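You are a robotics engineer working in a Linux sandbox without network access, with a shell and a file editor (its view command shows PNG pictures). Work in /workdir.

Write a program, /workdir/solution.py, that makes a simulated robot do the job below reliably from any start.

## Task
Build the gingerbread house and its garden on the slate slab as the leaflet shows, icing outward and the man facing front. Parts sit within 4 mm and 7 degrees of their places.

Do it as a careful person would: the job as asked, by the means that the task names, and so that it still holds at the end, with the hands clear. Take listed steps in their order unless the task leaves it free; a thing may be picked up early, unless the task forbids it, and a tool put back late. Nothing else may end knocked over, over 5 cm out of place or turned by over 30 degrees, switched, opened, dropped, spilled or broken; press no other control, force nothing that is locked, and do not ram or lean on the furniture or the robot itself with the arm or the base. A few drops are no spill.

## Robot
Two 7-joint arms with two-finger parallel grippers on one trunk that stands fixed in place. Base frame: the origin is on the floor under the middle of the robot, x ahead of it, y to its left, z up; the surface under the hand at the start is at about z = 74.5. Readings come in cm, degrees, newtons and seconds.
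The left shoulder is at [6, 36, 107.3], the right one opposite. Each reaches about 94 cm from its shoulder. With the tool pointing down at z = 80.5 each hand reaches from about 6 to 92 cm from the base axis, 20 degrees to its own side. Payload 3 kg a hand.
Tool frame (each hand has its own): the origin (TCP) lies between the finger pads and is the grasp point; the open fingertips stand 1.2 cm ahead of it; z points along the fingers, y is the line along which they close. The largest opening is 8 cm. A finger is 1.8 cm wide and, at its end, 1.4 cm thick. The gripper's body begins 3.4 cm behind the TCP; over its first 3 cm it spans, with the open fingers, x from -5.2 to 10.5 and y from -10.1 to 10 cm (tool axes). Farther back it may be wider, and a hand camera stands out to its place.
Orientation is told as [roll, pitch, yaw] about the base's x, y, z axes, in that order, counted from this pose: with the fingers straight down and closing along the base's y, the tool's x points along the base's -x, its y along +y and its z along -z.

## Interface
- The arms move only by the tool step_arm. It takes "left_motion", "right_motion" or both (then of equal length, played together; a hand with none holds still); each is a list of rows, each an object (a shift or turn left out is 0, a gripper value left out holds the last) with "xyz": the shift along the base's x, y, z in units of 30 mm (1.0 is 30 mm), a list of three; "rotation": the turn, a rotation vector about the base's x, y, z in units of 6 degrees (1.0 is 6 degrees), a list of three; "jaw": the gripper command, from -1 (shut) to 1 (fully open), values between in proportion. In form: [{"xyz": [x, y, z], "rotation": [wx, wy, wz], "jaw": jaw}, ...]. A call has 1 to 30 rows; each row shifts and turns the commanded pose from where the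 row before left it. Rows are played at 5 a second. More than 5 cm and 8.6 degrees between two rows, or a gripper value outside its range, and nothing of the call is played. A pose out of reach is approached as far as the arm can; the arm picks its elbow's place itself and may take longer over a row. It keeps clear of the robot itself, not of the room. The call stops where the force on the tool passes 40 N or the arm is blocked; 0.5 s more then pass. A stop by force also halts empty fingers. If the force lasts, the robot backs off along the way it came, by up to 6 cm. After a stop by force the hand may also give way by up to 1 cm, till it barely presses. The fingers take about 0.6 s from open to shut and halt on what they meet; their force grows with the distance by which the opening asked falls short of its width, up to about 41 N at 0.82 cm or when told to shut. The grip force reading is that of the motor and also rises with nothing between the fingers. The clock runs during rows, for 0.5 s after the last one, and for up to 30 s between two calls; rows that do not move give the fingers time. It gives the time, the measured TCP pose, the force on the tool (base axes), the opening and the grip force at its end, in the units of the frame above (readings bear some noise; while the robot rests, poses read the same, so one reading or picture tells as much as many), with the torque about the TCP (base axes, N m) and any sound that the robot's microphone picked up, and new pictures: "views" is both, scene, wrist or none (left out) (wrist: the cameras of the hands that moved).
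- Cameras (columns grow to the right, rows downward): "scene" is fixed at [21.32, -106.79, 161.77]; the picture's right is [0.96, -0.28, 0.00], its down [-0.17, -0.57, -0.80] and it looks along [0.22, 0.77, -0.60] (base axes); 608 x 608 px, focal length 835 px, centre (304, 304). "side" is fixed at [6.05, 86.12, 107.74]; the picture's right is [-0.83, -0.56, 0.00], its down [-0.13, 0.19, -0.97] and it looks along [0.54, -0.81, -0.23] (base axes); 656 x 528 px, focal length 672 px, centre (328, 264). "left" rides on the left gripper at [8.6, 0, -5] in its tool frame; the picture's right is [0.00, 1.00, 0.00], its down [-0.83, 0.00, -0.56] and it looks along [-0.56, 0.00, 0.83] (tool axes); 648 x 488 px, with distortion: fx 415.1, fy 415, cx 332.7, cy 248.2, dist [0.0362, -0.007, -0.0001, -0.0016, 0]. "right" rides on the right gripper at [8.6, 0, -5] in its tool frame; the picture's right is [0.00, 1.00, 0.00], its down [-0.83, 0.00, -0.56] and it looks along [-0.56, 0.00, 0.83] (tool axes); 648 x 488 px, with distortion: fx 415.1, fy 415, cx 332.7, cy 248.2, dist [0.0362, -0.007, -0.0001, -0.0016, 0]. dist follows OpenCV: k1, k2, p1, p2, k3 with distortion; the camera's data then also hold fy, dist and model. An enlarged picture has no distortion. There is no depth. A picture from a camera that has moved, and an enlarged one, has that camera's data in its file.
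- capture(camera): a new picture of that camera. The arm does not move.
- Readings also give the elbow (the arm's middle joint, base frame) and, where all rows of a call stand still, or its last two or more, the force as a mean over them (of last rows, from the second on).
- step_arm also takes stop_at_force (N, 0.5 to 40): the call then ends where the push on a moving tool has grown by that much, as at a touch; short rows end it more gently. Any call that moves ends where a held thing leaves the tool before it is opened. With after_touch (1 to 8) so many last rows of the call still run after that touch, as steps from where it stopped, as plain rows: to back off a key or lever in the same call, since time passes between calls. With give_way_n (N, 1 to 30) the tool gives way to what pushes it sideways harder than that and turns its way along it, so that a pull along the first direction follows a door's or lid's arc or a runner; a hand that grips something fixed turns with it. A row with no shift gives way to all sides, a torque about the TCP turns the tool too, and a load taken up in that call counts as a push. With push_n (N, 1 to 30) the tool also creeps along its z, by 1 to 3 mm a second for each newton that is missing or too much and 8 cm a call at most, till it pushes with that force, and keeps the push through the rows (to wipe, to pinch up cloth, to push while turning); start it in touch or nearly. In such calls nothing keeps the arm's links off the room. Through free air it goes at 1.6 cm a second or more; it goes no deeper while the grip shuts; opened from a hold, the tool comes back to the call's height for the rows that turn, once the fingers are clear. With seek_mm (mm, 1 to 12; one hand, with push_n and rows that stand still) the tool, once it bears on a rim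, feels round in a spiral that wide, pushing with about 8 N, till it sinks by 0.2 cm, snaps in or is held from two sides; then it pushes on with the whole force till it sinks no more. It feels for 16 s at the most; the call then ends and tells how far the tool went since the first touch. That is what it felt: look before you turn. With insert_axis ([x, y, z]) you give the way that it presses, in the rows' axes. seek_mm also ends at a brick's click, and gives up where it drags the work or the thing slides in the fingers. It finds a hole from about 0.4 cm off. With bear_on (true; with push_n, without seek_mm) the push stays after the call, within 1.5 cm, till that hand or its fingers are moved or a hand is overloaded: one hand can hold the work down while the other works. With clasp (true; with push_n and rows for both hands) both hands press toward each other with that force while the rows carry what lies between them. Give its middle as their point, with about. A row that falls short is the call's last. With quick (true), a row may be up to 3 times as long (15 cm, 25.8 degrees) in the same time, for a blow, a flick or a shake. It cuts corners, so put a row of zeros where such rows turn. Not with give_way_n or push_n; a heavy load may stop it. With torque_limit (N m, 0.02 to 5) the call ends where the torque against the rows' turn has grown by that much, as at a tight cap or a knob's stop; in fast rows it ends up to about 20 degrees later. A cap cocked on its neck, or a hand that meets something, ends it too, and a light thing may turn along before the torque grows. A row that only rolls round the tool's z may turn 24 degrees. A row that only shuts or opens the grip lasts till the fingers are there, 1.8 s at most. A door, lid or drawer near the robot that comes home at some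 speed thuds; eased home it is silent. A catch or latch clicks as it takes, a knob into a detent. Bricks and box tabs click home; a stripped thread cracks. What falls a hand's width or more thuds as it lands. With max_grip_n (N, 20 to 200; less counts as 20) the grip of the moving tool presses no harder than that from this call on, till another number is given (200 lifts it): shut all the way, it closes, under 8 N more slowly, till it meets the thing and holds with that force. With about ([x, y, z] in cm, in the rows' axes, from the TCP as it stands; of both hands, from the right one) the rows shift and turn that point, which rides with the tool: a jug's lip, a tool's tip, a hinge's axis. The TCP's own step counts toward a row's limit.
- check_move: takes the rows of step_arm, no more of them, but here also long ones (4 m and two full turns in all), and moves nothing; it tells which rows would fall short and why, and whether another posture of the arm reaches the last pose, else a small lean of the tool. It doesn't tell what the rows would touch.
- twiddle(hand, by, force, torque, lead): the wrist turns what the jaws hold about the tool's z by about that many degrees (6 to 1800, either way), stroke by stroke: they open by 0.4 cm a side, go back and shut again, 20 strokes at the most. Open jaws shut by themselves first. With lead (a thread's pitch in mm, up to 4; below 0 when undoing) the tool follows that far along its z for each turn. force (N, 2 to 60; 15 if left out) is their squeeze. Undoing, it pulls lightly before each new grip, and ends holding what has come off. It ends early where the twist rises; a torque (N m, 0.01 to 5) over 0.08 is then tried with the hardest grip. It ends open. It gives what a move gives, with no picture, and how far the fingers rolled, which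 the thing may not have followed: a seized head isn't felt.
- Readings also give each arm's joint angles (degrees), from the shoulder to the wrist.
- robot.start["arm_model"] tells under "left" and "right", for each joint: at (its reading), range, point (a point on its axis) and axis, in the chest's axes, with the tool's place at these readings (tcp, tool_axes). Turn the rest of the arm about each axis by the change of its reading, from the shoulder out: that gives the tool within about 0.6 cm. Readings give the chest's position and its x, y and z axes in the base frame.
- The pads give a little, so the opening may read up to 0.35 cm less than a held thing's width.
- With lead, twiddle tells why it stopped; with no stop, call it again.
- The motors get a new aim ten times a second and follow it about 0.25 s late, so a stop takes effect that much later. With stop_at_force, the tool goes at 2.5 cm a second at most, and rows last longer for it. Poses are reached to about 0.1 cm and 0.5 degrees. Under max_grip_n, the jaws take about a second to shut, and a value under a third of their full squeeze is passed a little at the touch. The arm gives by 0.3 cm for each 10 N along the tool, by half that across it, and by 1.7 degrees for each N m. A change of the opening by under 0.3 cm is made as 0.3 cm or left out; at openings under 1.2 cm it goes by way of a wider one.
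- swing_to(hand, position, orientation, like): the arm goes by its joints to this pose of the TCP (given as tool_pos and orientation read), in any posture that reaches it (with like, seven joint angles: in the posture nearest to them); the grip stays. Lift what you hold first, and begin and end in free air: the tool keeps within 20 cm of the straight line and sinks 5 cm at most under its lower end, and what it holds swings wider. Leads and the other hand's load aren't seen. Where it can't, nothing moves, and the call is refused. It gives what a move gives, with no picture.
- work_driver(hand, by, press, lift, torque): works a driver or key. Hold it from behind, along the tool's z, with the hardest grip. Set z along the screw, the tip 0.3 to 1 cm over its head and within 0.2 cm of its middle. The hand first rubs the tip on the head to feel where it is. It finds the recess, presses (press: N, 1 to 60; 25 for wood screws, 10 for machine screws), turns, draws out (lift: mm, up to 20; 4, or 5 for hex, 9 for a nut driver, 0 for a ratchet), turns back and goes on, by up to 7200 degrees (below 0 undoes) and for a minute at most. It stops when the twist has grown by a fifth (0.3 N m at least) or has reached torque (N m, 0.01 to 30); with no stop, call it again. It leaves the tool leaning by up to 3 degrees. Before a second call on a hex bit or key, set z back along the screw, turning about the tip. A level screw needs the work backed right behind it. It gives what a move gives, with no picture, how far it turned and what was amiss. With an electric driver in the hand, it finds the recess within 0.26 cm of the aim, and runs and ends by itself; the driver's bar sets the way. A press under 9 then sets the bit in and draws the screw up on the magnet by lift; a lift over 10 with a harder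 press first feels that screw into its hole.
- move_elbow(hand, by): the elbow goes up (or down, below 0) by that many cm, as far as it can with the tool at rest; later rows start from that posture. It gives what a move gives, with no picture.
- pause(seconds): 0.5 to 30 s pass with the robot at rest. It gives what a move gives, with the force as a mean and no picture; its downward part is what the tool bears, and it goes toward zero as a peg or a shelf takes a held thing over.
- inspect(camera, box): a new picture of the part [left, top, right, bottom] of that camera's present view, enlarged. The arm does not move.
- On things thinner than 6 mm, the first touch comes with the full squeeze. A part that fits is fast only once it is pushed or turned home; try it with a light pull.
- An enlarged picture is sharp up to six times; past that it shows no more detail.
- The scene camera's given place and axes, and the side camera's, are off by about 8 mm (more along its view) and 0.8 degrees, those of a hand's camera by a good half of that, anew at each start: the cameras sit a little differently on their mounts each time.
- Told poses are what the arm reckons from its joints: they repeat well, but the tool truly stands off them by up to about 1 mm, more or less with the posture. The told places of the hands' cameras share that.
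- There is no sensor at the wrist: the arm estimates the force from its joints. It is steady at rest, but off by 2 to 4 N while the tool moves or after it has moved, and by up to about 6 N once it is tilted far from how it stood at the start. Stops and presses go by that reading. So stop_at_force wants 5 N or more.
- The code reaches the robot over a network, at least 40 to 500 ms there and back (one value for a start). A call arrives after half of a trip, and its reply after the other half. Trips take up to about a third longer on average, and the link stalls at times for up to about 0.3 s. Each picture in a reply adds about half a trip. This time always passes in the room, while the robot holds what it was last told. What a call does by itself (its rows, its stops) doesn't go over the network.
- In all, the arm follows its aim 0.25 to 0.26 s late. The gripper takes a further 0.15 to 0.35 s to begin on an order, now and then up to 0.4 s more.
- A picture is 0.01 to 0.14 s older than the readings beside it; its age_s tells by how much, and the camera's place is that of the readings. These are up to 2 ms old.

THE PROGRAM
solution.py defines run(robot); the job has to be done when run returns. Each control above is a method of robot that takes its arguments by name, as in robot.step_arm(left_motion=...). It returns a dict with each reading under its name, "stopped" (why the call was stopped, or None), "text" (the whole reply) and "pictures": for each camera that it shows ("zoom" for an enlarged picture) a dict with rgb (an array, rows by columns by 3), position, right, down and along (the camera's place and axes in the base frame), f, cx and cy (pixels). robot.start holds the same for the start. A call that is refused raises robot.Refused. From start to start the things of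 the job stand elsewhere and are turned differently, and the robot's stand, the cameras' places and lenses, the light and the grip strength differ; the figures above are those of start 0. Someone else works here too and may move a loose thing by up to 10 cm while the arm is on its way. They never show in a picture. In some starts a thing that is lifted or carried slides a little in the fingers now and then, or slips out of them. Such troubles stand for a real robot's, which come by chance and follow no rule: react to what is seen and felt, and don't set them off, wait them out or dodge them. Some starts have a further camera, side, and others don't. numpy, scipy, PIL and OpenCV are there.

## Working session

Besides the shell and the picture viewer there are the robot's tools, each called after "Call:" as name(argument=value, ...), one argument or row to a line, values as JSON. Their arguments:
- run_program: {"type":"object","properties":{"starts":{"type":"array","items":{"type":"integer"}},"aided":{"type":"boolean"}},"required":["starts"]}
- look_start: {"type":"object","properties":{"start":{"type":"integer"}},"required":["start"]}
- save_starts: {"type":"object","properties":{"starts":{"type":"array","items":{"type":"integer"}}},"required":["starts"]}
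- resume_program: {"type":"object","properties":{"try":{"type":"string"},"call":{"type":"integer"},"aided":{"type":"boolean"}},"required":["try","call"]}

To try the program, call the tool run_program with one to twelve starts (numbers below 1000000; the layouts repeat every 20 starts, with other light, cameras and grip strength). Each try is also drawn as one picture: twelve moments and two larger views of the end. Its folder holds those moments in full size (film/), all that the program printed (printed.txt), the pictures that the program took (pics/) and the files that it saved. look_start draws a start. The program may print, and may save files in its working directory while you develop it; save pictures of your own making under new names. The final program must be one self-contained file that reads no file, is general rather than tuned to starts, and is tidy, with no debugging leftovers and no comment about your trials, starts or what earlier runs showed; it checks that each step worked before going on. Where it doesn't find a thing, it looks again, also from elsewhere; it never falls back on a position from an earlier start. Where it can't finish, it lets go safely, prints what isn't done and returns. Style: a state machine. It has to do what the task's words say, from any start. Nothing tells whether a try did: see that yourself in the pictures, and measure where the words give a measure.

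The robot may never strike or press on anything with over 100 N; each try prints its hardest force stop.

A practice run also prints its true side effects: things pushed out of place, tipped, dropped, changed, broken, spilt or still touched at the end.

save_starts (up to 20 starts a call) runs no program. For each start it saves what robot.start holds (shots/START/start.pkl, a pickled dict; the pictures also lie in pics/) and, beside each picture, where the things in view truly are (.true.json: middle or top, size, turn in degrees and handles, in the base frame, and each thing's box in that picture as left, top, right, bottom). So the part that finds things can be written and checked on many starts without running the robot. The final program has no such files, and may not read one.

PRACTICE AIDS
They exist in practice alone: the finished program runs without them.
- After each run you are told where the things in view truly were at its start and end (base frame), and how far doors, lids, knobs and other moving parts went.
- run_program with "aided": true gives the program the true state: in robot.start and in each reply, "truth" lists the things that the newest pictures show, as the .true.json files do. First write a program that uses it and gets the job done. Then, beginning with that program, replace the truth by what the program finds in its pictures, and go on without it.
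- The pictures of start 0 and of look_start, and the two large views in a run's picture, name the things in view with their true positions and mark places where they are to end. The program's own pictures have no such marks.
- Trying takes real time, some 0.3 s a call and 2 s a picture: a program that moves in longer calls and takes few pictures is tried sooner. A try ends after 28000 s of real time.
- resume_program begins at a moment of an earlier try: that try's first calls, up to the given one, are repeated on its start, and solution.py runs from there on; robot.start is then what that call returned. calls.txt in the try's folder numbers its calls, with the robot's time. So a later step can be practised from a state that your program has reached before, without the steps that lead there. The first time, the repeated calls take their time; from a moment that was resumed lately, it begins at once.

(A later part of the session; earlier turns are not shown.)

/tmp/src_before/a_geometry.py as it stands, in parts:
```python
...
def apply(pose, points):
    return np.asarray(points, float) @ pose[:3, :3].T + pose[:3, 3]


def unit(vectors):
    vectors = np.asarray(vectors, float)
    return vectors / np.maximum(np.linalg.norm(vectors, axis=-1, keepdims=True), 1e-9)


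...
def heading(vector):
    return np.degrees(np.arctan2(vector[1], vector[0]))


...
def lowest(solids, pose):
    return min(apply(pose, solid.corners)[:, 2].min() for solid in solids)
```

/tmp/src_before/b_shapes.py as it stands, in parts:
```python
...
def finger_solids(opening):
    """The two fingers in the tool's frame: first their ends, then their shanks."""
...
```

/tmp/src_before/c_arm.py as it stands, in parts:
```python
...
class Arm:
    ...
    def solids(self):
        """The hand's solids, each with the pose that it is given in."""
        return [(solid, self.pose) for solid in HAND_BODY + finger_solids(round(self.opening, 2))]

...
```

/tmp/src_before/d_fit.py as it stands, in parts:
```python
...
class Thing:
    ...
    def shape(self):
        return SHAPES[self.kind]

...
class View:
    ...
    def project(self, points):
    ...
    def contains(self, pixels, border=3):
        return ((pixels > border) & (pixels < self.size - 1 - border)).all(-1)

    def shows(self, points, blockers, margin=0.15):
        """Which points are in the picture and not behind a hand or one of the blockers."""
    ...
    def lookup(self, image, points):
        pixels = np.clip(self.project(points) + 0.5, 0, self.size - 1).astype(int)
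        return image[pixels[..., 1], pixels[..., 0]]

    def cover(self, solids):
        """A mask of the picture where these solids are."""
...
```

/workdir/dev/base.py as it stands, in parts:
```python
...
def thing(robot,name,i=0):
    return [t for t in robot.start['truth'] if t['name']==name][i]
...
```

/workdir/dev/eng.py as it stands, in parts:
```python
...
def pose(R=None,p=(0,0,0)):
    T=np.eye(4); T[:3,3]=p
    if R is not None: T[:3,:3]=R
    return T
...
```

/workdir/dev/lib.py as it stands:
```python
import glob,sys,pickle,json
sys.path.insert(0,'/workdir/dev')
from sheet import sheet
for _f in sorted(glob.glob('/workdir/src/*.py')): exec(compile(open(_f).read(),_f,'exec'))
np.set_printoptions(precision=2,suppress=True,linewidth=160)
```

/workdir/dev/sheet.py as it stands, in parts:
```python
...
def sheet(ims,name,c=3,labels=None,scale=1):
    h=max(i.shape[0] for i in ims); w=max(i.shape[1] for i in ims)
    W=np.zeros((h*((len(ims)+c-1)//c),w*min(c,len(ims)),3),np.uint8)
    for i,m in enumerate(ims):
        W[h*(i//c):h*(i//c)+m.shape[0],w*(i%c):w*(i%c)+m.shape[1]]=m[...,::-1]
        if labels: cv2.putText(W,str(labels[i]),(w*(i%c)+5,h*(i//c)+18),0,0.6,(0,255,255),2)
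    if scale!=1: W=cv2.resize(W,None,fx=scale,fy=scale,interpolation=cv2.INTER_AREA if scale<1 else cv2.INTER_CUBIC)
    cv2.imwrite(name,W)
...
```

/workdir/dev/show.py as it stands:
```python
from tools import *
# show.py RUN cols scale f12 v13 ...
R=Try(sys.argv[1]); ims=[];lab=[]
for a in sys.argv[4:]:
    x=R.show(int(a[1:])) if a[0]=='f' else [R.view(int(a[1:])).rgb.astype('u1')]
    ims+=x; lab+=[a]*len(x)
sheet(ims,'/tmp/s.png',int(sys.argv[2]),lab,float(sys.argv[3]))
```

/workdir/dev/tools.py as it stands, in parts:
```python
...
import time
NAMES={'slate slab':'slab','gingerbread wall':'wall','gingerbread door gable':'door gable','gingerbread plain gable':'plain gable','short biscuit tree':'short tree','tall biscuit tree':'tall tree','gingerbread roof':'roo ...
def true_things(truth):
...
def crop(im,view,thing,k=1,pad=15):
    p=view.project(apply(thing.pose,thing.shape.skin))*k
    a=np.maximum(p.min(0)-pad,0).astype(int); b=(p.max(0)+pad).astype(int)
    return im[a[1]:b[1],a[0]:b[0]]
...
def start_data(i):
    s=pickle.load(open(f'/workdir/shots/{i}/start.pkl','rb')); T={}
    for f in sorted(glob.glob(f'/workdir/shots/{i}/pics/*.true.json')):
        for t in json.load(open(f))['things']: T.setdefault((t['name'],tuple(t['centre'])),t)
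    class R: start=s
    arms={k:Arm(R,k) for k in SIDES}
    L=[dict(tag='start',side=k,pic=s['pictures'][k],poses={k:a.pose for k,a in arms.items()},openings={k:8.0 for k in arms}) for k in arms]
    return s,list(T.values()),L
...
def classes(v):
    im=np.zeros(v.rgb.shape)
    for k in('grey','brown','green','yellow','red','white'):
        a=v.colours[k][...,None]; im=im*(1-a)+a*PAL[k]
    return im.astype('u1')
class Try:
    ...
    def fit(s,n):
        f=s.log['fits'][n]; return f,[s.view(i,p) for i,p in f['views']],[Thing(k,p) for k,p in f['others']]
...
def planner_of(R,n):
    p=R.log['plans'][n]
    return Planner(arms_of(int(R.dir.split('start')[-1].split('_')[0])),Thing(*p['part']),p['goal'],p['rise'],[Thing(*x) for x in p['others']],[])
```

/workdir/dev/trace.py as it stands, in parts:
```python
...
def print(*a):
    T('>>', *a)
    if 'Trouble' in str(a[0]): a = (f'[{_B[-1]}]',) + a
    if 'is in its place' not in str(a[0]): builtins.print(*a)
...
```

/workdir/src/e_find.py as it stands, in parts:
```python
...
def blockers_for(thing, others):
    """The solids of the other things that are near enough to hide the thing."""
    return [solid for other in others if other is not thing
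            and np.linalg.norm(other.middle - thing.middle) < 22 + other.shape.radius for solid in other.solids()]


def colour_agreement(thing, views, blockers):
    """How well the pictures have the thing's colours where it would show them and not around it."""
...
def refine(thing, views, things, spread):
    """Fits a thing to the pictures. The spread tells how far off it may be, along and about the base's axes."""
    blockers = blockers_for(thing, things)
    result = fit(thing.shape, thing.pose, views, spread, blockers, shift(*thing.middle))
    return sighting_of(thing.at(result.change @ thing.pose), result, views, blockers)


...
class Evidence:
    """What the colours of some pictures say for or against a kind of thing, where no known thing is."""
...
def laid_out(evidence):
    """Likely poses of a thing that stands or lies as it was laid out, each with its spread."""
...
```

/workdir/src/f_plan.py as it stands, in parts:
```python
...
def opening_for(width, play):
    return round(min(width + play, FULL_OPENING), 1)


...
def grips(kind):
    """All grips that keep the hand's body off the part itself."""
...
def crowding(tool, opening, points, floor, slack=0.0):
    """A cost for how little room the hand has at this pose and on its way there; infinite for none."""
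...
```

```bash
cd /workdir && export PYTHONPATH=dev:$PYTHONPATH && grep -B8 -A3 "Trouble" runs/012_start10/trace.txt | cut -c1-260; echo; awk '/locate \[fence\]/{f=1} f{print}' runs/012_start12/trace.txt | grep -v "fit#.* \(slab\|stick\|tall tree\|man\|short tree\) " | uniq | cut -c1-240
```

```text
   fit#50 door gable v[43] agree 0.71 seen 67 [ 0.11 -0.08 -0.04  0.05  0.55  0.  ]
grasp [door gable] call 118 t 215.4 real 359
   fit#51 door gable v[44] agree 0.69 seen 52 [-0.    0.02 -0.01 -0.06 -0.    0.02]
   closed 0.67
lift [door gable] call 122 t 219.3 real 364
carry [door gable] call 123 t 223.1 real 368
   setting left [-0.    0.    9.25] w 0.67 tilt 0 0 drop 0.05 cost 0.1 0s
   SHORT right [23.56  0.32] [ 69.6 -36.1   2.7 133.1 -28.4  74.8  77.6] clock: 239.8 left_tool_pos: [48.4, -1.36, 92.92] left_orientation: [0.1, 0.0, -99.3] left_ft_force: [1.4, -0.5, -1.6] left_torque: [0.11, 0.08, 0.07] 
>> Trouble: the right hand was stopped on its way down
recover [door gable] call 129 t 239.8 real 400
search [door gable] call 130 t 239.8 real 402
   fit#52 slab v[45] agree 0.49 seen 570 [ 0.02  0.07  0.02  0.06  0.01 -0.07]

locate [fence] call 437 t 787.2 real 1228
   fit#182 fence v[175] agree 0.90 seen 84 [-0.06 -0.15 -0.    0.33 -0.46  0.09]
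   transfer right [0.   0.09 2.34] w 6.4 tilt 14 15 drop 0.05 cost 5.6 20s
reach [fence] call 441 t 794.7 real 1256
   fit#183 fence v[176] agree 0.90 seen 82 [-0.09  0.12  0.1  -0.05 -0.   -0.17]
grasp [fence] call 444 t 819.6 real 1274
   fit#184 fence v[177] agree 0.88 seen 61 [-0.01 -0.04 -0.   -0.05  0.07 -0.03]
   closed 6.0
lift [fence] call 448 t 823.8 real 1281
carry [fence] call 449 t 829.3 real 1284
   setting right [-0.    0.09  2.34] w 6.0 tilt 14 15 drop 0.05 cost 2.4 0s
   STOP right stopped (right hand): the held thing left the tool; the commanded pose is now the measured ['heard: thud'] [-2.2, -0.6, 0.7] left to go [-15.79  11.89   3.04] w 4.71
>> Trouble: the right arm was stopped on its way
recover [fence] call 451 t 833.2 real 1290
search [fence] call 452 t 833.2 real 1291
choose [fence] call 452 t 833.2 real 1291
carry [fence] call 452 t 833.2 real 1291
   setting right [-0.    0.09  2.34] w 1.1 tilt 15 15 drop 0.05 cost 2.1 0s
>> Trouble: the fence slipped out of the fingers
recover [fence] call 453 t 838.5 real 1295
search [fence] call 454 t 838.5 real 1296
   identify#193 v[178, 179, 180, 181] 1/1 3s fence [ 69.1 -24.2  75.4] up [ 0.06 -0.96 -0.26]
   fit#198 fence v[178, 179, 180, 181] agree 0.76 seen 313 [-0.    0.    0.    0.33 -0.06  0.04]
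choose [fence] call 463 t 862.3 real 1321
locate [fence] call 463 t 862.3 real 1321
   fit#200 fence v[183] agree 0.83 seen 97 [ 0.    0.06 -0.01  0.09 -0.4  -0.3 ]
   transfer NO PLAN 1s
   relay right [ 0.8  -0.94  1.58] w 3.4 tilt 9 False drop 0.0 cost 9.4 38s
reach [fence] call 466 t 870.3 real 1369
   fit#201 fence v[184] agree 0.74 seen 93 [0.01 0.06 0.04 0.15 0.39 0.4 ]
grasp [fence] call 469 t 906.5 real 1390
   fit#202 fence v[185] agree 0.61 seen 71 [-0.01  0.02  0.01  0.06  0.16 -0.13]
   closed 3.12
lift [fence] call 473 t 910.5 real 1396
carry [fence] call 474 t 915.6 real 1398
   setting NO PLAN 0s
present [fence] call 474 t 915.6 real 1398
   handover left [0.   0.46 2.46] w 6.4 tilt 149 71 drop 0.05 cost 3.3 18s
   REFUSED swing_to it found no way there; nothing moved
>> Trouble: the right arm finds no clear way
recover [fence] call 489 t 949.1 real 1461
search [fence] call 490 t 949.1 real 1463
choose [fence] call 494 t 959.2 real 1475
carry [fence] call 494 t 959.2 real 1475
   setting NO PLAN 0s
present [fence] call 494 t 959.2 real 1475
   handover left [0.   0.46 2.46] w 6.4 tilt 149 71 drop 0.05 cost 3.3 19s
   REFUSED swing_to it found no way there; nothing moved
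>> Trouble: the right arm finds no clear way
recover [fence] call 500 t 985.6 real 1524
search [fence] call 501 t 985.6 real 1526
   STOP left stopped (right hand): the held thing left the tool; the commanded pose is now the measured ['heard: thud'] [3.4, -0.4, -0.8] left to go [-4.31 -0.65 -0.22] w 4.37
>> Trouble: the left arm was stopped on its way
recover [fence] call 506 t 997.5 real 1540
>> Trouble: the fence slipped out of the fingers
recover [fence] call 507 t 997.5 real 1541
search [fence] call 508 t 997.5 real 1542
   identify#213 v[190, 191, 192, 193] 1/1 4s fence [ 76.7 -20.3  76.1] up [ 0.01 -0.    1.  ]
   fit#218 fence v[190, 191, 192, 193] agree 0.37 seen 303 [ 0.   -0.    0.   -0.    0.23  0.05]
choose [fence] call 517 t 1026.2 real 1568
locate [fence] call 517 t 1026.2 real 1568
   fit#220 fence v[195] agree 0.47 seen 101 [ 0.01  0.14  0.01  0.77 -0.53  0.12]
   transfer right [0.   0.   3.25] w 0.7 tilt 1 0 drop 0.35 cost 6.5 5s
reach [fence] call 520 t 1034.3 real 1581
   fit#221 fence v[196] agree 0.39 seen 56 [-0.06 -0.01 -0.02  0.05  0.01 -0.06]
grasp [fence] call 524 t 1047.2 real 1591
   fit#222 fence v[197] agree 0.30 seen 46 [ 0.04 -0.03  0.01 -0.03 -0.02  0.23]
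   closed 0.61
lift [fence] call 528 t 1051.1 real 1598
carry [fence] call 529 t 1056.5 real 1603
   setting right [0.   0.   3.25] w 0.61 tilt 1 0 drop 0.05 cost 2.8 0s
   fit#225 fence v[198, 200] agree 0.38 seen 113 tool [-0.01 -0.02 -0.06  0.37  0.25  0.24]
align [fence] call 536 t 1071.8 real 1638
insert [fence] call 537 t 1074.8 real 1640
   STOP right stopped in row 11 (right hand): the force on the tool changed by as much as was asked; the [] [0.1, -1.6, 0.3] left to go [-0.07 -0.01 -0.58] w 0.61
   fit#228 fence v[201, 203] agree 0.40 seen 105 tool [-0.01  0.07 -0.03 -0.17 -0.35  0.11]
   STOP right stopped in row 3 (right hand): the force on the tool changed by as much as was asked; the  [] [-1.1, -0.7, -0.1] left to go [ 0.1   0.06 -0.55] w 0.61
   fit#231 fence v[204, 206] agree 0.40 seen 100 tool [ 0.09 -0.07  0.02  1.23 -2.28  0.24]
>> Trouble: the fence does not go in
recover [fence] call 547 t 1083.4 real 1663
search [fence] call 549 t 1088.8 real 1668
choose [fence] call 553 t 1097.2 real 1684
carry [fence] call 553 t 1097.2 real 1684
   setting right [-0.06 -0.02  3.17] w 0.61 tilt 1 3 drop 0.05 cost 2.9 0s
   fit#240 fence v[209, 211] agree 0.41 seen 79 tool [ -0.84  -0.05  -0.66  -1.88 -15.46  -0.17]
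align [fence] call 560 t 1112.2 real 1717
   setting NO PLAN 0s
carry [fence] call 560 t 1112.2 real 1717
   setting NO PLAN 0s
present [fence] call 560 t 1112.2 real 1717
   handover NO PLAN 0s
put_down [fence] call 560 t 1112.2 real 1717
   STOP right stopped in row 10 (right hand): the force on the tool changed by as much as was asked; the [] [-0.7, -2.9, 0.4] left to go [-0.01 -0.04 -1.64] w 0.61
search [fence] call 566 t 1128.2 real 1740
   fit#249 fence v[212, 213, 214, 215] agree 0.39 seen 288 [ 0.14 -0.27 -0.49  3.08  3.05  1.29]
choose [fence] call 576 t 1153.3 real 1762
locate [fence] call 576 t 1153.3 real 1762
   fit#251 fence v[217] agree 0.84 seen 104 [-0.08 -0.17 -0.21 12.27 -1.25 -0.92]
   transfer right [-0.   -0.46  2.46] w 6.4 tilt 44 45 drop 0.05 cost 5.1 17s
reach [fence] call 579 t 1157.3 real 1784
   fit#252 fence v[218] agree 0.76 seen 58 [0.06 0.09 0.05 0.1  1.11 0.22]
grasp [fence] call 582 t 1180.0 real 1799
   fit#253 fence v[219] agree 0.55 seen 66 [ 0.   -0.02  0.03  0.17 -0.34  0.  ]
   closed 6.0
lift [fence] call 586 t 1184.1 real 1806
carry [fence] call 587 t 1189.3 real 1809
   setting right [ 0.   -0.46  2.46] w 6.0 tilt 45 45 drop 0.05 cost 0.9 0s
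   fit#256 fence v[220, 222] agree 0.67 seen 137 tool [ 0.03 -0.02  0.04  0.11 -1.24  0.25]
align [fence] call 594 t 1203.9 real 1833
insert [fence] call 595 t 1206.7 real 1836
   fit#259 fence v[223, 225] agree 0.67 seen 116 tool [-0.06 -0.02  0.03  0.07  0.03  0.05]
release [fence] call 601 t 1211.7 real 1849
check [fence] call 603 t 1217.8 real 1856
   fit#262 fence v[226, 228] agree 0.79 seen 128 [ 0.01  0.04 -0.01  0.19  0.46 -0.03]
>> The fence is in its place.
choose [fence] call 606 t 1217.8 real 1859
review [] call 606 t 1217.8 real 1859
   fit#271 fence v[229, 230, 231, 232] agree 0.70 seen 223 [-0.   -0.02 -0.01 -0.05 -0.19  0.08]
finish [] call 616 t 1242.9 real 1882
>> The house and its garden are built.
mounts [array([-0.1 ,  0.42, -0.28,  0.05,  0.13, -0.35]), array([-0.29, -0.2 , -0.29,  0.25,  0.15,  0.08])] casts [array([0.09, 0.07], dtype=float32), array([0.1 , 0.07], dtype=float32)] slab [ 56.84  -6.99  75.9    0.     0.   -87.68]
```

```bash
cd /workdir && export PYTHONPATH=dev:$PYTHONPATH && cat > /tmp/t.py <<'EOF'
from tools import *
R=Try('012_start18'); n=[i for i,p in enumerate(R.log['plans']) if p['part'][0]=='stick'][0]
P=planner_of(R,n); print(P.part.pose, lowest(P.part.shape.solids,P.part.pose), P.floor)
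for i in np.flatnonzero(P.pick_slants<0.1)[:6]:
    g=P.grips[i]; tool=P.part.pose@g.pose; op=opening_for(g.width,GRASP_PLAY)
    print(g.pose[:3,3],g.fits,lowest(finger_solids(op),tool),crowding(tool,op,P.at_part,P.floor))
for nm in ('012_start8','012_start9','012_start10','012_start11','012_start15'):
    R=Try(nm); n=[i for i,p in enumerate(R.log['plans']) if p['part'][0]=='stick'][0]; print(nm,R.log['plans'][n]['part'][1][:3,3])
EOF
python3 /tmp/t.py; python3 dev/show.py 012_start18 2 1.0 f101 v93
```

```text
[[ -1.     0.02  -0.    77.97]
 [ -0.02  -1.     0.   -17.72]
 [ -0.     0.     1.    75.58]
 [  0.     0.     0.     1.  ]] 75.05387966106056 75.05387966106056
[-0.  -0.   0.8] True 75.16204826715227 inf
[0.  0.  0.8] True 75.16204826715227 inf
[0.   0.21 0.77] True 75.04929464821736 inf
[0.   0.21 0.77] True 75.04929464821736 inf
[-0.   -0.21  0.77] True 75.04668490747127 inf
[-0.   -0.21  0.77] True 75.04668490747127 inf
012_start8 [ 54.09 -37.49  76.5 ]
012_start9 [ 56.46 -28.02  76.56]
012_start10 [ 55.93 -36.22  76.5 ]
012_start11 [ 61.59 -33.37  76.61]
012_start15 [ 61.51 -42.61  76.57]
```

View /tmp/s.png

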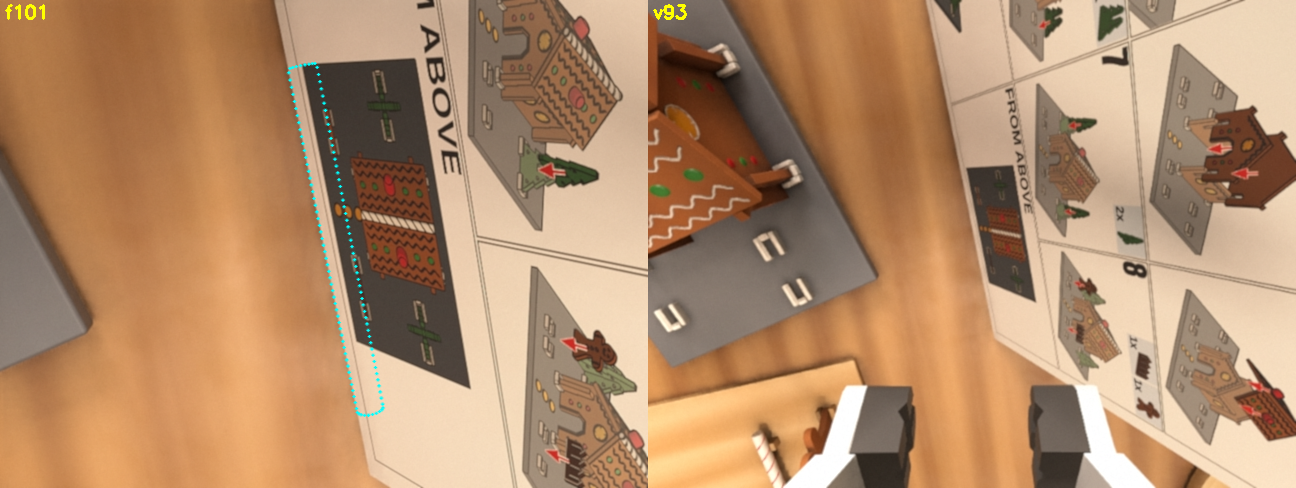

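```bash
cd /workdir && export PYTHONPATH=dev:$PYTHONPATH && grep -n "identify\|^scan\|^survey" runs/012_start*/trace.txt | grep -v "start12.*fence" | cut -c1-220 | awk -F: '{c[$1]++; if (c[$1]<=9) print}' | grep -v "identify#0 " | sed 's/runs.012_//; s/.trace.txt//' | head -70
```

```text
start10:24:survey [] call 37 t 62.4 real 65
start10:25:   identify#21 v[11, 12, 13, 14] 13/13 90s 
start11:24:survey [] call 37 t 61.8 real 67
start11:25:   identify#21 v[11, 12, 13, 14] 13/13 85s 
start12:24:survey [] call 37 t 67.1 real 76
start12:25:   identify#21 v[11, 12, 13, 14] 13/13 83s 
start13:24:survey [] call 37 t 67.7 real 73
start13:25:   identify#21 v[11, 12, 13, 14] 13/13 76s 
start14:24:survey [] call 36 t 62.2 real 65
start14:25:   identify#21 v[11, 12, 13, 14] 13/13 99s 
start14:74:   identify#43 v[32, 33, 34, 35] 1/1 5s wall [41.9 -7.2 79.3] up [ 0.07 -0.    1.  ]
start15:24:survey [] call 37 t 59.2 real 56
start15:25:   identify#21 v[11, 12, 13, 14] 11/13 112s 
start15:26:scan [] call 45 t 71.2 real 179
start15:31:   identify#26 v[15, 16, 17, 18] 1/2 7s tall tree [67.8 27.5 79.1] up [-0. -0.  1.]
start15:48:   identify#43 v[19, 20, 21, 22] 0/1 3s 
start15:65:   identify#60 v[23, 24, 25, 26] 1/1 3s tall tree [59.8 27.1 79.4] up [-0.07  0.03  1.  ]
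start16:24:survey [] call 37 t 57.2 real 61
start16:25:   identify#21 v[11, 12, 13, 14] 13/13 112s 
start16:280:   identify#139 v[114, 115, 116, 117] 0/1 3s 
start16:351:   identify#174 v[148, 149, 150, 151] 1/1 7s tall tree [50.8 28.5 79.4] up [-0. -0.  1.]
start17:24:survey [] call 37 t 62.9 real 58
start17:25:   identify#21 v[11, 12, 13, 14] 13/13 104s 
start18:24:survey [] call 37 t 58.1 real 54
start18:25:   identify#21 v[11, 12, 13, 14] 13/13 62s 
start19:24:survey [] call 36 t 55.1 real 54
start19:25:   identify#21 v[11, 12, 13, 14] 13/13 76s 
start8:24:survey [] call 37 t 56.6 real 61
start8:25:   identify#21 v[11, 12, 13, 14] 13/13 104s 
start8:237:   identify#121 v[110, 111, 112, 113] 1/1 3s short tree [42.4 35.7 78.3] up [-0.  0.  1.]
start9:24:survey [] call 37 t 73.3 real 78
start9:25:   identify#21 v[11, 12, 13, 14] 13/13 72s 
start9:237:   identify#121 v[110, 111, 112, 113] 1/1 5s short tree [56.9 14.7 79.3] up [-0.17  0.    0.99]
```

```bash
cd /workdir && export PYTHONPATH=dev:$PYTHONPATH && python3 dev/show.py 012_start18 2 1.0 f21 && cp /tmp/s.png /tmp/s1.png && python3 dev/show.py 012_start15 2 1.0 f21
```

```text
(no output)
```

View /tmp/s1.png

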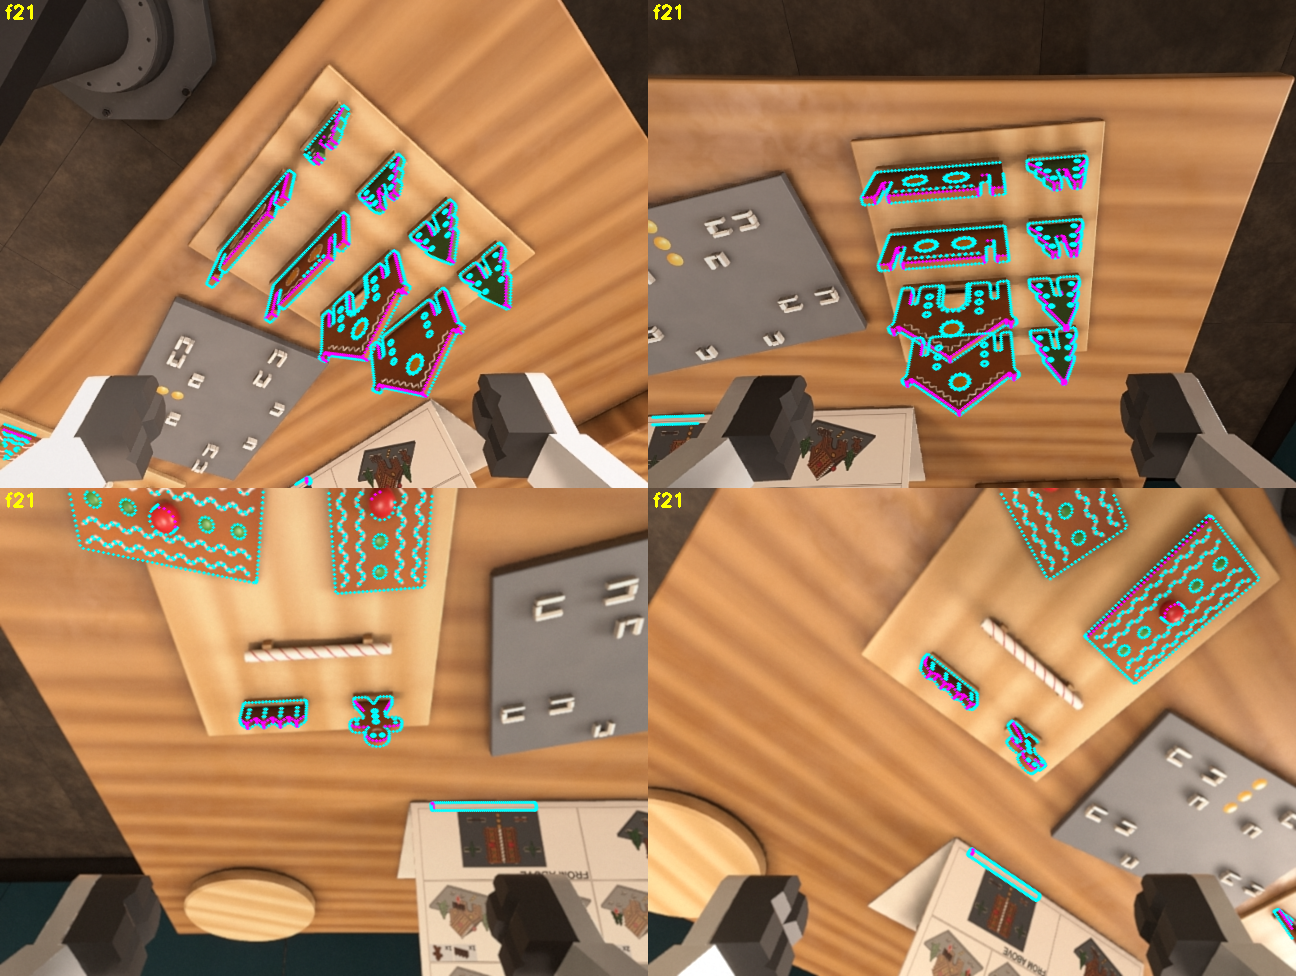

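View /tmp/s.png

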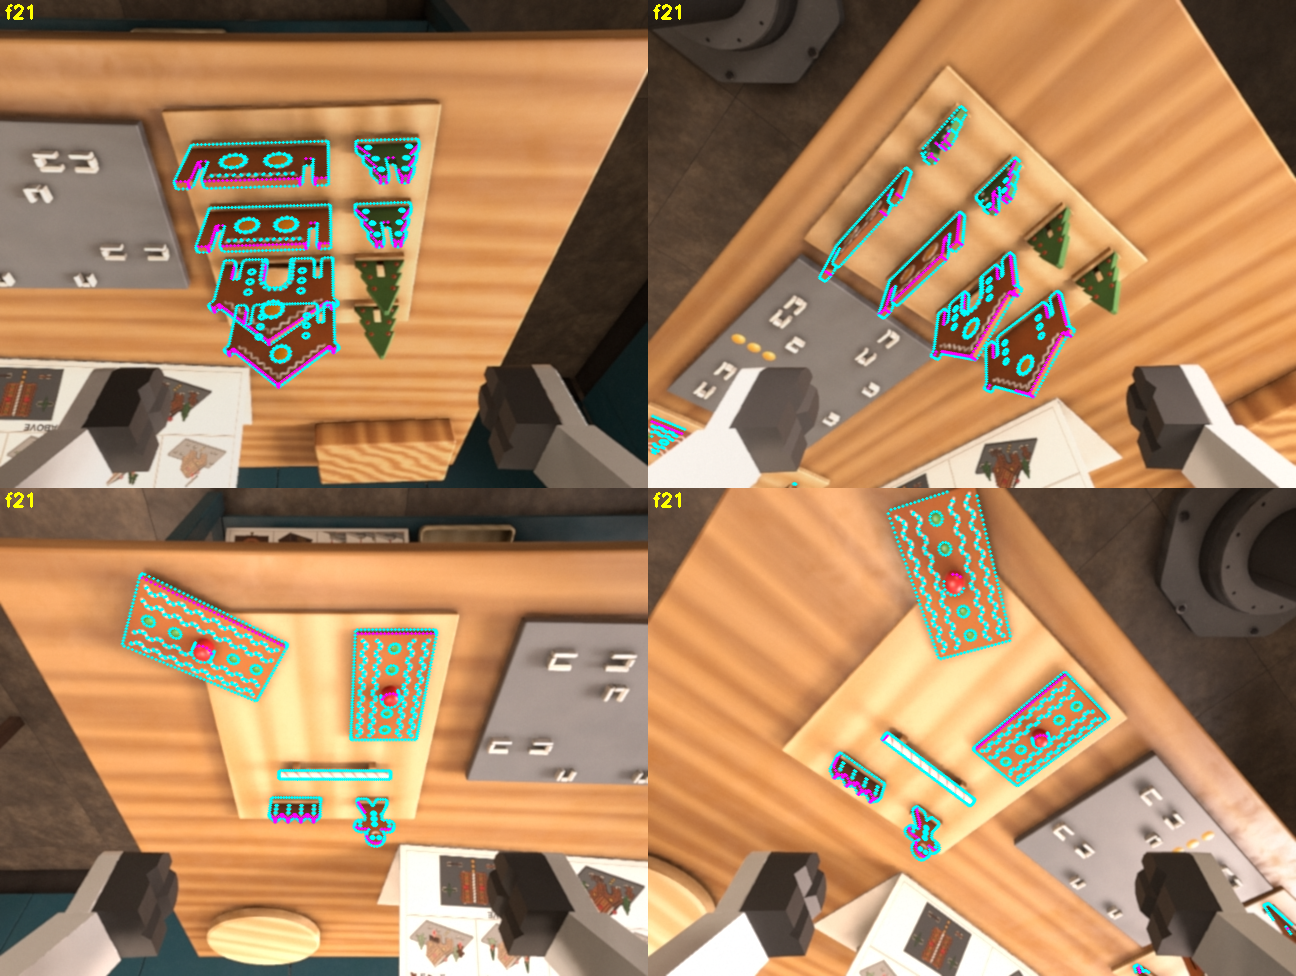

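```bash
cd /workdir && export PYTHONPATH=dev:$PYTHONPATH && cat > /tmp/t.py <<'EOF'
from tools import *
for i in range(20):
    s,T,L=start_data(i); d={t['name']:t for t in T}
    sl=d.get('slate slab'); lf=d.get('gingerbread leaflet')
    if lf: print(i,'slab yaw',sl['yaw'],'leaflet rel',np.subtract(lf['centre'],sl['centre']).round(1),lf['yaw'],lf.get('size'))
    else: print(i, 'none')
print({t['name'] for i in range(20) for t in start_data(i)[1]})
for i in range(8,20):
    R=Try(f'012_start{i}'); f,V,O=R.fit([n for n,f in enumerate(R.log['fits']) if len(f.get('kinds',[]))==13][0])
    S=[x for x in R.log['states'] if x['name']=='choose'][0]; parts=[Thing(*x) for x in S['parts']]
    out={}
    for v in V:
        for p in parts:
            c=p.shape.colour; sp=p.shape.spots[c]; pts=apply(p.pose,sp[:,0]); sight=unit(v.eye-pts)
            ok=((sp[:,1]@p.pose[:3,:3].T)*sight).sum(1)>0.3; pts=pts[ok]
            pts=pts[v.shows(pts+0.25*sight[ok],[s for q in parts for s in q.solids()],0)]
            out.setdefault(c if p.kind!='roof' else 'roof',[]).append(v.lookup(v.tint-v.cast,pts))
        g=np.mgrid[25:85:1.,-60:60:1.,74.5:75].reshape(3,-1).T
        cov=v.cover(v.hands+[s for q in parts+O for s in q.solids()]); g=g[v.contains(v.project(g))]; g=g[~v.lookup(cov,g)&(g[:,0]>S['slab'][0,3]-12)]
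        out.setdefault('table',[]).append(v.lookup(v.tint-v.cast,g))
    print(i,V[0].cast,' '.join(f"{k} r{np.percentile(np.concatenate(x)[:,0],[15,50,85])} y{np.percentile(np.concatenate(x)[:,1],[15,50,85])}" for k,x in sorted(out.items()) if k in('green','table','white')))
EOF
python3 /tmp/t.py
```

```text
0 slab yaw -84.0 leaflet rel [36.1 -3.3 12.2] -85.0 [42.0, 19.3, 26.5]
1 none
2 none
3 slab yaw -90.0 leaflet rel [43.1  2.4 12.2] -94.0 [42.0, 19.3, 26.5]
4 none
5 slab yaw -88.0 leaflet rel [37.9 -2.3 12.2] -92.0 [42.0, 19.3, 26.5]
6 none
7 slab yaw -89.0 leaflet rel [36.9 -2.5 12.2] -87.0 [42.0, 19.3, 26.5]
8 slab yaw -88.0 leaflet rel [33.8 -7.6 12.2] -90.0 [42.0, 19.3, 26.5]
9 none
10 none
11 slab yaw -83.0 leaflet rel [34.  -5.  12.2] -88.0 [42.0, 19.3, 26.5]
12 none
13 slab yaw -90.0 leaflet rel [35.3  0.  12.2] -85.0 [42.0, 19.3, 26.5]
14 slab yaw -87.0 leaflet rel [37.9  3.8 12.2] -94.0 [42.0, 19.3, 26.5]
15 none
16 slab yaw -85.0 leaflet rel [33.8 -0.7 12.2] -85.0 [42.0, 19.3, 26.5]
17 slab yaw -82.0 leaflet rel [33.9  0.9 12.2] -87.0 [42.0, 19.3, 26.5]
18 none
19 slab yaw -85.0 leaflet rel [36.7 -3.3 12.2] -94.0 [42.0, 19.3, 26.5]
{'slate slab', 'chocolate biscuit fence', 'tall biscuit tree', 'gingerbread roof', 'gingerbread wall', 'gingerbread plain gable', 'first biscuit board', 'short biscuit tree', 'gingerbread door gable', 'candy stick', 'second biscuit board', 'gingerbread man', 'gingerbread leaflet'}
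8 [0.07 0.09] green r[-0.34 -0.28 -0.02] y[0.51 0.65 0.72] table r[0.19 0.26 0.29] y[0.29 0.39 0.44] white r[-0.04  0.06  0.15] y[-0.    0.05  0.12]
9 [0.05 0.07] green r[-0.29 -0.22  0.06] y[0.49 0.63 0.68] table r[0.15 0.25 0.3 ] y[0.29 0.39 0.44] white r[-0.02  0.06  0.17] y[-0.01  0.04  0.14]
10 [0.05 0.04] green r[-0.36 -0.24  0.13] y[0.47 0.67 0.75] table r[0.2  0.27 0.3 ] y[0.3  0.39 0.44] white r[-0.03  0.06  0.19] y[0.01 0.07 0.16]
11 [0.04 0.06] green r[-0.32 -0.24  0.08] y[0.5  0.65 0.71] table r[0.11 0.22 0.28] y[0.25 0.35 0.4 ] white r[-0.04  0.02  0.11] y[-0.04  0.01  0.1 ]
12 [0.09 0.07] green r[-0.32 -0.25  0.03] y[0.5  0.63 0.7 ] table r[0.14 0.24 0.28] y[0.27 0.36 0.41] white r[-0.08  0.02  0.21] y[-0.02  0.04  0.2 ]
13 [0.06 0.06] green r[-0.36 -0.24  0.14] y[0.5  0.69 0.79] table r[0.18 0.26 0.29] y[0.28 0.39 0.43] white r[-0.04  0.04  0.15] y[-0.02  0.03  0.12]
14 [0.07 0.06] green r[-0.3  -0.19  0.12] y[0.49 0.67 0.74] table r[0.12 0.23 0.29] y[0.26 0.36 0.43] white r[-0.08 -0.04  0.1 ] y[-0.04  0.01  0.11]
15 [0.1  0.08] green r[-0.31 -0.23  0.13] y[0.43 0.62 0.67] table r[0.13 0.24 0.29] y[0.28 0.38 0.43] white r[-0.09 -0.02  0.14] y[-0.01  0.05  0.15]
16 [0.09 0.09] green r[-0.31 -0.21  0.12] y[0.49 0.65 0.76] table r[0.14 0.25 0.29] y[0.25 0.38 0.43] white r[-0.07 -0.02  0.1 ] y[-0.08 -0.02  0.09]
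17 [0.07 0.06] green r[-0.34 -0.26  0.04] y[0.48 0.65 0.74] table r[0.2  0.26 0.31] y[0.31 0.39 0.44] white r[-0.06  0.05  0.15] y[0.02 0.07 0.13]
18 [0.11 0.08] green r[-0.3  -0.22  0.15] y[0.48 0.7  0.79] table r[0.18 0.26 0.3 ] y[0.3  0.39 0.44] white r[0.05 0.06 0.07] y[0.07 0.08 0.09]
19 [0.07 0.11] green r[-0.31 -0.23  0.13] y[0.48 0.65 0.72] table r[0.15 0.25 0.29] y[0.26 0.38 0.43] white r[-0.07  0.03  0.14] y[-0.04  0.02  0.13]
```

```bash
cd /workdir && export PYTHONPATH=dev:$PYTHONPATH && cat > /tmp/t.py <<'EOF'
from tools import *
R=Try('012_start15'); f,V,O=R.fit(21)
S=[x for x in R.log['states'] if x['name']=='choose'][0]; parts=[Thing(*x) for x in S['parts']]
known=O+[Thing(*x) for x in f['found']]
ims=[]
for p in parts:
    if p.kind=='tall tree':
        s=refine(p,V,known,(.3,.3,.3,.5,.5,2)); print(s.agreement,s.seen,colour_agreement(s.thing,V,blockers_for(p,known)),s.thing.middle)
        for v in V[:2]:
            ims+=[cv2.resize(crop(x,v,p),None,fx=4,fy=4,interpolation=cv2.INTER_NEAREST) for x in (v.rgb.astype('u1'),classes(v))]
E=Evidence('tall tree',V,known)
for pose,sp in laid_out(E):
    s=refine(Thing('tall tree',pose),V,known,sp); print(pose[:3,3],heading(pose[:3,0]),s.agreement,s.seen,s.thing.pose[:3,3])
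sheet(ims,'/tmp/s.png',4,['']*8,1)
EOF
python3 /tmp/t.py
```

```text
0.24996231577644115 311.1554329980871 0.7424735250540712 [59.9  27.08 79.07]
0.3351110071215375 317.09034009353246 0.7531848763092664 [68.02 27.32 79.11]
[68.4 27.  75.3] -63.0 0.2802609305062836 303.7943122027 [67.53 27.3  75.25]
[67.8 27.6 75.3] 81.0 0.3080219500087573 316.6326746690171 [67.79 27.28 75.12]
[60.  27.6 75.3] 108.0 0.26595303904243284 306.1351954273527 [59.63 27.11 75.23]
[67.8 28.2 75.3] 171.0 0.15086616699376584 184.2 [67.55 28.99 75.01]
[69.  27.6 75.3] 117.0 0.24574080342885637 302.41766082715907 [68.16 27.42 74.99]
[69.  27.6 75.3] -18.000000000000018 0.13405260668419836 209.58827776936343 [69.68 28.12 75.2 ]
[60.6 26.4 75.3] 0.0 0.15181667834164078 167.9 [60.19 27.07 74.97]
[59.4 26.4 75.3] -36.000000000000014 0.16265864005312047 220.9964399318612 [59.54 27.3  75.59]
```

View /tmp/s.png

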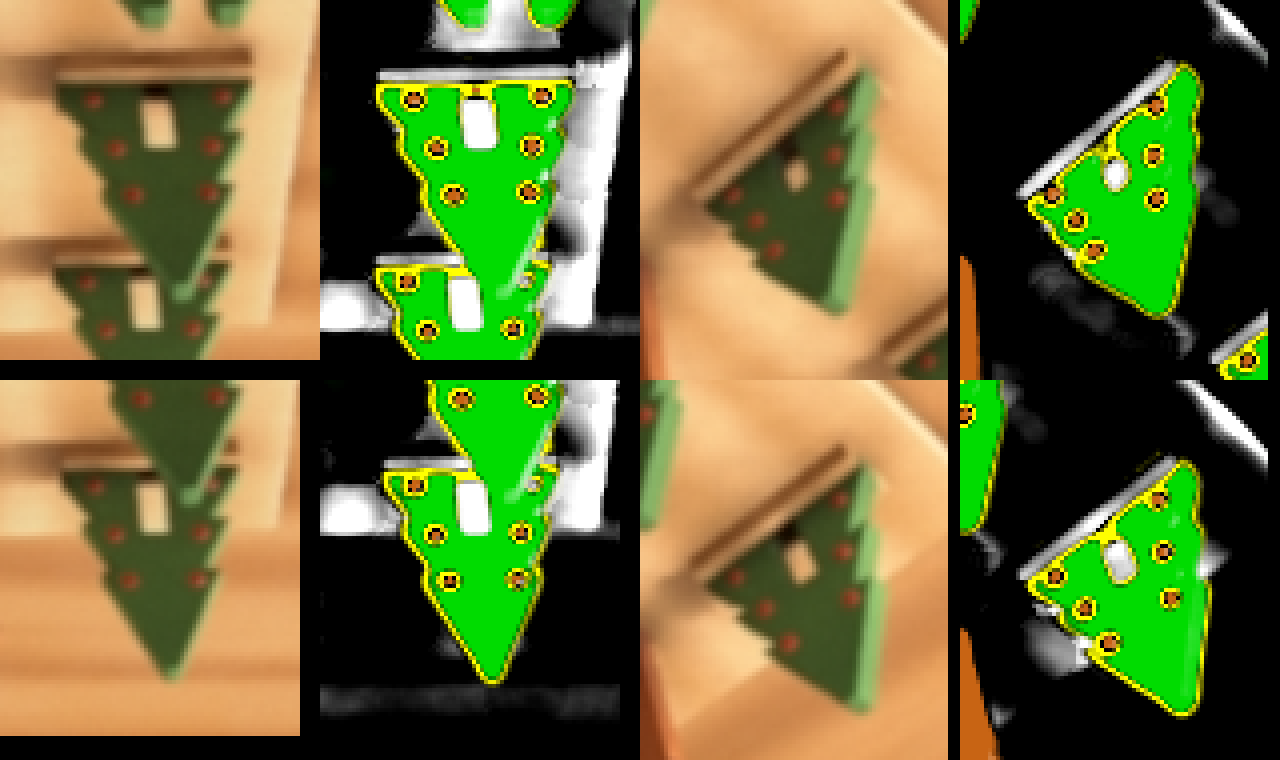

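```bash
cd /workdir && export PYTHONPATH=dev:$PYTHONPATH && sed -n 1,48p runs/012_start15/trace.txt | cut -c1-150; tail -1 runs/012_start15/trace.txt; cat > /tmp/t.py <<'EOF'
from tools import *
for i in (15,13,16,8):
  R=Try(f'012_start{i}'); f,V,O=R.fit([n for n,f in enumerate(R.log['fits']) if len(f.get('kinds',[]))==13][0])
  S=[x for x in R.log['states'] if x['name']=='choose'][0]; parts=[Thing(*x) for x in S['parts']]
  for p in parts:
    if 'tree' in p.kind or p.kind=='wall':
        out=[]
        for W in ([V[0]],[V[1]],V):
            s=refine(p,W,parts,(.3,.3,.1,.5,.5,2)); out.append(f'{s.agreement:.2f} {s.thing.middle-p.middle}')
        print(i,p.kind,*out)
EOF
python3 /tmp/t.py
```

```text
find_slab [] call 0 t None real 0
   identify#0 v[0] 1/1 3s slab [ 53.1 -11.   74.9] up [ 0.   -0.01  1.  ]
calibrate [] call 2 t 2.0 real 5
   fit#1 slab v[1] agree 0.53 seen 865 [-0.13  0.16 -0.83  0.26  0.25 -0.13]
   fit#2 slab v[2] agree 0.56 seen 593 [ 0.08  0.6  -0.73  0.41  0.21 -0.03]
   fit#3 slab v[3] agree 0.56 seen 636 [ 0.23  0.09 -0.7  -0.19  0.86 -0.11]
   fit#4 slab v[4] agree 0.52 seen 596 [ 0.42  0.07 -0.71 -0.58  0.27  0.1 ]
   fit#5 slab v[5] agree 0.50 seen 837 [ 0.47  0.04 -0.94 -0.49  0.23 -0.03]
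   fit#6 slab v[6] agree 0.39 seen 829 [ 0.37  0.45 -0.85 -0.31 -0.39 -0.55]
   fit#7 slab v[7] agree 0.53 seen 613 [ 0.36  0.19 -0.71 -0.4  -0.18 -0.3 ]
   fit#8 slab v[8] agree 0.51 seen 654 [ 0.31  0.35 -0.71 -0.44  0.53 -0.36]
   fit#9 slab v[9] agree 0.53 seen 598 [ 0.11  0.55 -0.62 -0.17  1.02 -0.37]
   fit#10 slab v[10] agree 0.51 seen 839 [ 0.1   0.27 -0.79  0.05  0.71 -0.37]
   fit#11 slab v[1] agree 0.53 seen 865 [-0.01 -0.11 -0.04 -0.18 -0.04 -0.  ]
   fit#12 slab v[2] agree 0.57 seen 591 [ 0.01  0.02  0.02 -0.06  0.14 -0.06]
   fit#13 slab v[3] agree 0.58 seen 618 [-0.04  0.06  0.05 -0.05  0.35 -0.02]
   fit#14 slab v[4] agree 0.53 seen 575 [ 0.01 -0.    0.03 -0.13  0.3   0.04]
   fit#15 slab v[5] agree 0.50 seen 837 [ 0.04  0.01 -0.12 -0.    0.09  0.03]
   fit#16 slab v[6] agree 0.40 seen 867 [-0.    0.04 -0.04  0.03 -0.09 -0.1 ]
   fit#17 slab v[7] agree 0.53 seen 605 [-0.   -0.02 -0.01 -0.18  0.3   0.03]
   fit#18 slab v[8] agree 0.52 seen 630 [-0.02 -0.02  0.01  0.    0.28  0.08]
   fit#19 slab v[9] agree 0.52 seen 587 [-0.    0.    0.01 -0.21  0.13 -0.03]
   fit#20 slab v[10] agree 0.51 seen 839 [ 0.02 -0.02  0.01  0.06  0.2   0.03]
survey [] call 37 t 59.2 real 56
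   identify#21 v[11, 12, 13, 14] 11/13 112s 
scan [] call 45 t 71.2 real 179
   fit#22 slab v[15] agree 0.46 seen 421 [ 0.03 -0.24 -0.06  0.05  0.02 -0.1 ]
   fit#23 slab v[16] agree 0.54 seen 266 [-0.06 -0.08  0.05 -0.02 -0.03 -0.03]
   fit#24 slab v[17] agree 0.54 seen 763 [-0.05 -0.02  0.26 -0.21 -0.06  0.  ]
   fit#25 slab v[18] agree 0.49 seen 214 [-0.03 -0.07 -0.05  0.    0.06 -0.11]
   identify#26 v[15, 16, 17, 18] 1/2 7s tall tree [67.8 27.5 79.1] up [-0. -0.  1.]
   fit#27 door gable v[15, 16, 17, 18] agree 0.41 seen 820 [-0.02  0.15 -0.06  0.03  0.01  0.11]
   fit#28 plain gable v[15, 16, 17, 18] agree 0.46 seen 603 [-0.14  0.2   0.08  0.15  0.27  0.09]
   fit#29 tall tree v[15, 16, 17, 18] agree 0.36 seen 454 [-0.    0.    0.    0.03 -0.01 -0.01]
   fit#30 man v[15, 16, 17, 18] agree 0.00 seen 0 [0. 0. 0. 0. 0. 0.]
   fit#31 short tree v[15, 16, 17, 18] agree 0.44 seen 414 [-0.02  0.08  0.04  0.3  -0.45 -1.45]
   fit#32 wall v[15, 16, 17, 18] agree 0.49 seen 528 [ 0.01  0.13 -0.02 -0.32 -1.14  0.04]
   fit#33 short tree v[15, 16, 17, 18] agree 0.46 seen 376 [-0.05  0.21 -0.12 -0.48  0.4  -1.41]
   fit#34 wall v[15, 16, 17, 18] agree 0.50 seen 632 [-0.12  0.17 -0.06 -0.03  1.11 -0.  ]
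   fit#35 stick v[15, 16, 17, 18] agree 0.86 seen 14 [ 0.    0.01 -0.   -0.04  0.    0.01]
   fit#36 fence v[15, 16, 17, 18] agree 0.00 seen 0 [0. 0. 0. 0. 0. 0.]
   fit#37 roof v[15, 16, 17, 18] agree 0.77 seen 54 [ 0.23  0.03 -0.03  0.07 -0.21 -0.19]
   fit#38 roof v[15, 16, 17, 18] agree 0.00 seen 0 [0. 0. 0. 0. 0. 0.]
   fit#39 slab v[19] agree 0.48 seen 429 [ 0.06  0.19 -0.06 -0.02  0.05  0.11]
   fit#40 slab v[20] agree 0.21 seen 758 [-0.1   0.17 -0.11 -0.06  0.01 -0.01]
   fit#41 slab v[21] agree 0.43 seen 164 [ 0.01  0.05 -0.12  0.04 -0.03  0.13]
   fit#42 slab v[22] agree 0.29 seen 594 [ 0.1   0.31 -0.11  0.08  0.03 -0.05]
   identify#43 v[19, 20, 21, 22] 0/1 3s 
mounts [array([ 0.17,  0.15, -0.71, -0.37,  0.27,  0.26]), array([-0.1 ,  0.19, -0.63, -0.45,  0.35, -0.08])] casts [array([0.1 , 0.08], dtype=float32), array([0.1 , 0.06], dtype=float32)] slab [ 53.36 -10.63  75.9   -0.    -0.   -91.53]
15 tall tree 0.26 [ 0.17 -0.09 -0.03] 0.21 [-0.47  0.11 -0.05] 0.24 [ 0.03 -0.01 -0.21]
15 tall tree 0.37 [ 0.29 -0.18 -0.09] 0.43 [ 0.19 -0.24 -0.01] 0.35 [ 0.17 -0.22 -0.  ]
15 short tree 0.53 [ 0.01  0.   -0.03] 0.59 [ 0.01 -0.02 -0.  ] 0.54 [ 0.   -0.   -0.01]
15 wall 0.49 [-0.06  0.01 -0.  ] 0.59 [-0.    0.01  0.05] 0.48 [-0.   -0.   -0.01]
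15 short tree 0.54 [ 0.01 -0.1  -0.07] 0.53 [ 0.01 -0.16 -0.03] 0.52 [-0.02 -0.12 -0.02]
15 wall 0.46 [-0.03  0.02 -0.01] 0.52 [ 0.03 -0.06 -0.02] 0.45 [ 0.   -0.    0.01]
13 short tree 0.72 [ 0.03  0.   -0.05] 0.52 [-0.02  0.02 -0.  ] 0.64 [-0.   -0.    0.01]
13 wall 0.69 [ 0.05 -0.02 -0.05] 0.61 [-0.03  0.08  0.  ] 0.61 [ 0.   -0.    0.01]
13 short tree 0.71 [ 0.03 -0.   -0.02] 0.72 [-0.03  0.04 -0.01] 0.68 [ 0. -0. -0.]
13 wall 0.54 [ 0.03 -0.01 -0.01] 0.78 [-0.02  0.03  0.01] 0.56 [ 0. -0. -0.]
13 tall tree 0.53 [ 0.09  0.01 -0.05] 0.57 [-0.02  0.01 -0.02] 0.52 [-0. -0.  0.]
13 tall tree 0.50 [ 0.2   0.04 -0.07] 0.54 [-0.06 -0.   -0.01] 0.49 [-0.01 -0.    0.  ]
16 short tree 0.63 [-0.02  0.01 -0.01] 0.58 [ 0.1   0.02 -0.05] 0.54 [ 0. -0. -0.]
16 wall 0.55 [ 0.01 -0.02 -0.01] 0.65 [ 0.01  0.   -0.03] 0.58 [ 0.  0. -0.]
16 short tree 0.63 [-0.   -0.01 -0.03] 0.55 [ 0.04  0.01 -0.03] 0.57 [-0.   -0.    0.01]
16 wall 0.50 [ 0.03 -0.04 -0.02] 0.49 [-0.    0.01 -0.04] 0.46 [ 0.  0. -0.]
16 tall tree 0.40 [-0.   -0.   -0.04] 0.45 [ 0.09  0.02 -0.05] 0.38 [-0.  0. -0.]
16 tall tree 0.44 [ 0.04 -0.01 -0.06] 0.42 [ 0.13  0.03 -0.06] 0.39 [-0.    0.01  0.  ]
8 wall 0.67 [-0.02  0.    0.03] 0.75 [-0.    0.04  0.02] 0.68 [-0.  0. -0.]
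8 short tree 0.70 [ 0.02 -0.   -0.  ] 0.69 [-0.04  0.04 -0.  ] 0.66 [ 0.  0. -0.]
8 wall 0.56 [-0.01 -0.    0.03] 0.70 [ 0.    0.02 -0.02] 0.62 [ 0. -0.  0.]
8 short tree 0.72 [ 0.03 -0.   -0.01] 0.71 [-0.01  0.01 -0.03] 0.69 [-0. -0.  0.]
8 tall tree 0.54 [ 0.1   0.   -0.05] 0.56 [-0.02  0.02 -0.03] 0.53 [-0. -0.  0.]
8 tall tree 0.58 [ 0.19  0.01 -0.04] 0.59 [ 0.01 -0.   -0.04] 0.57 [ 0. -0. -0.]
```

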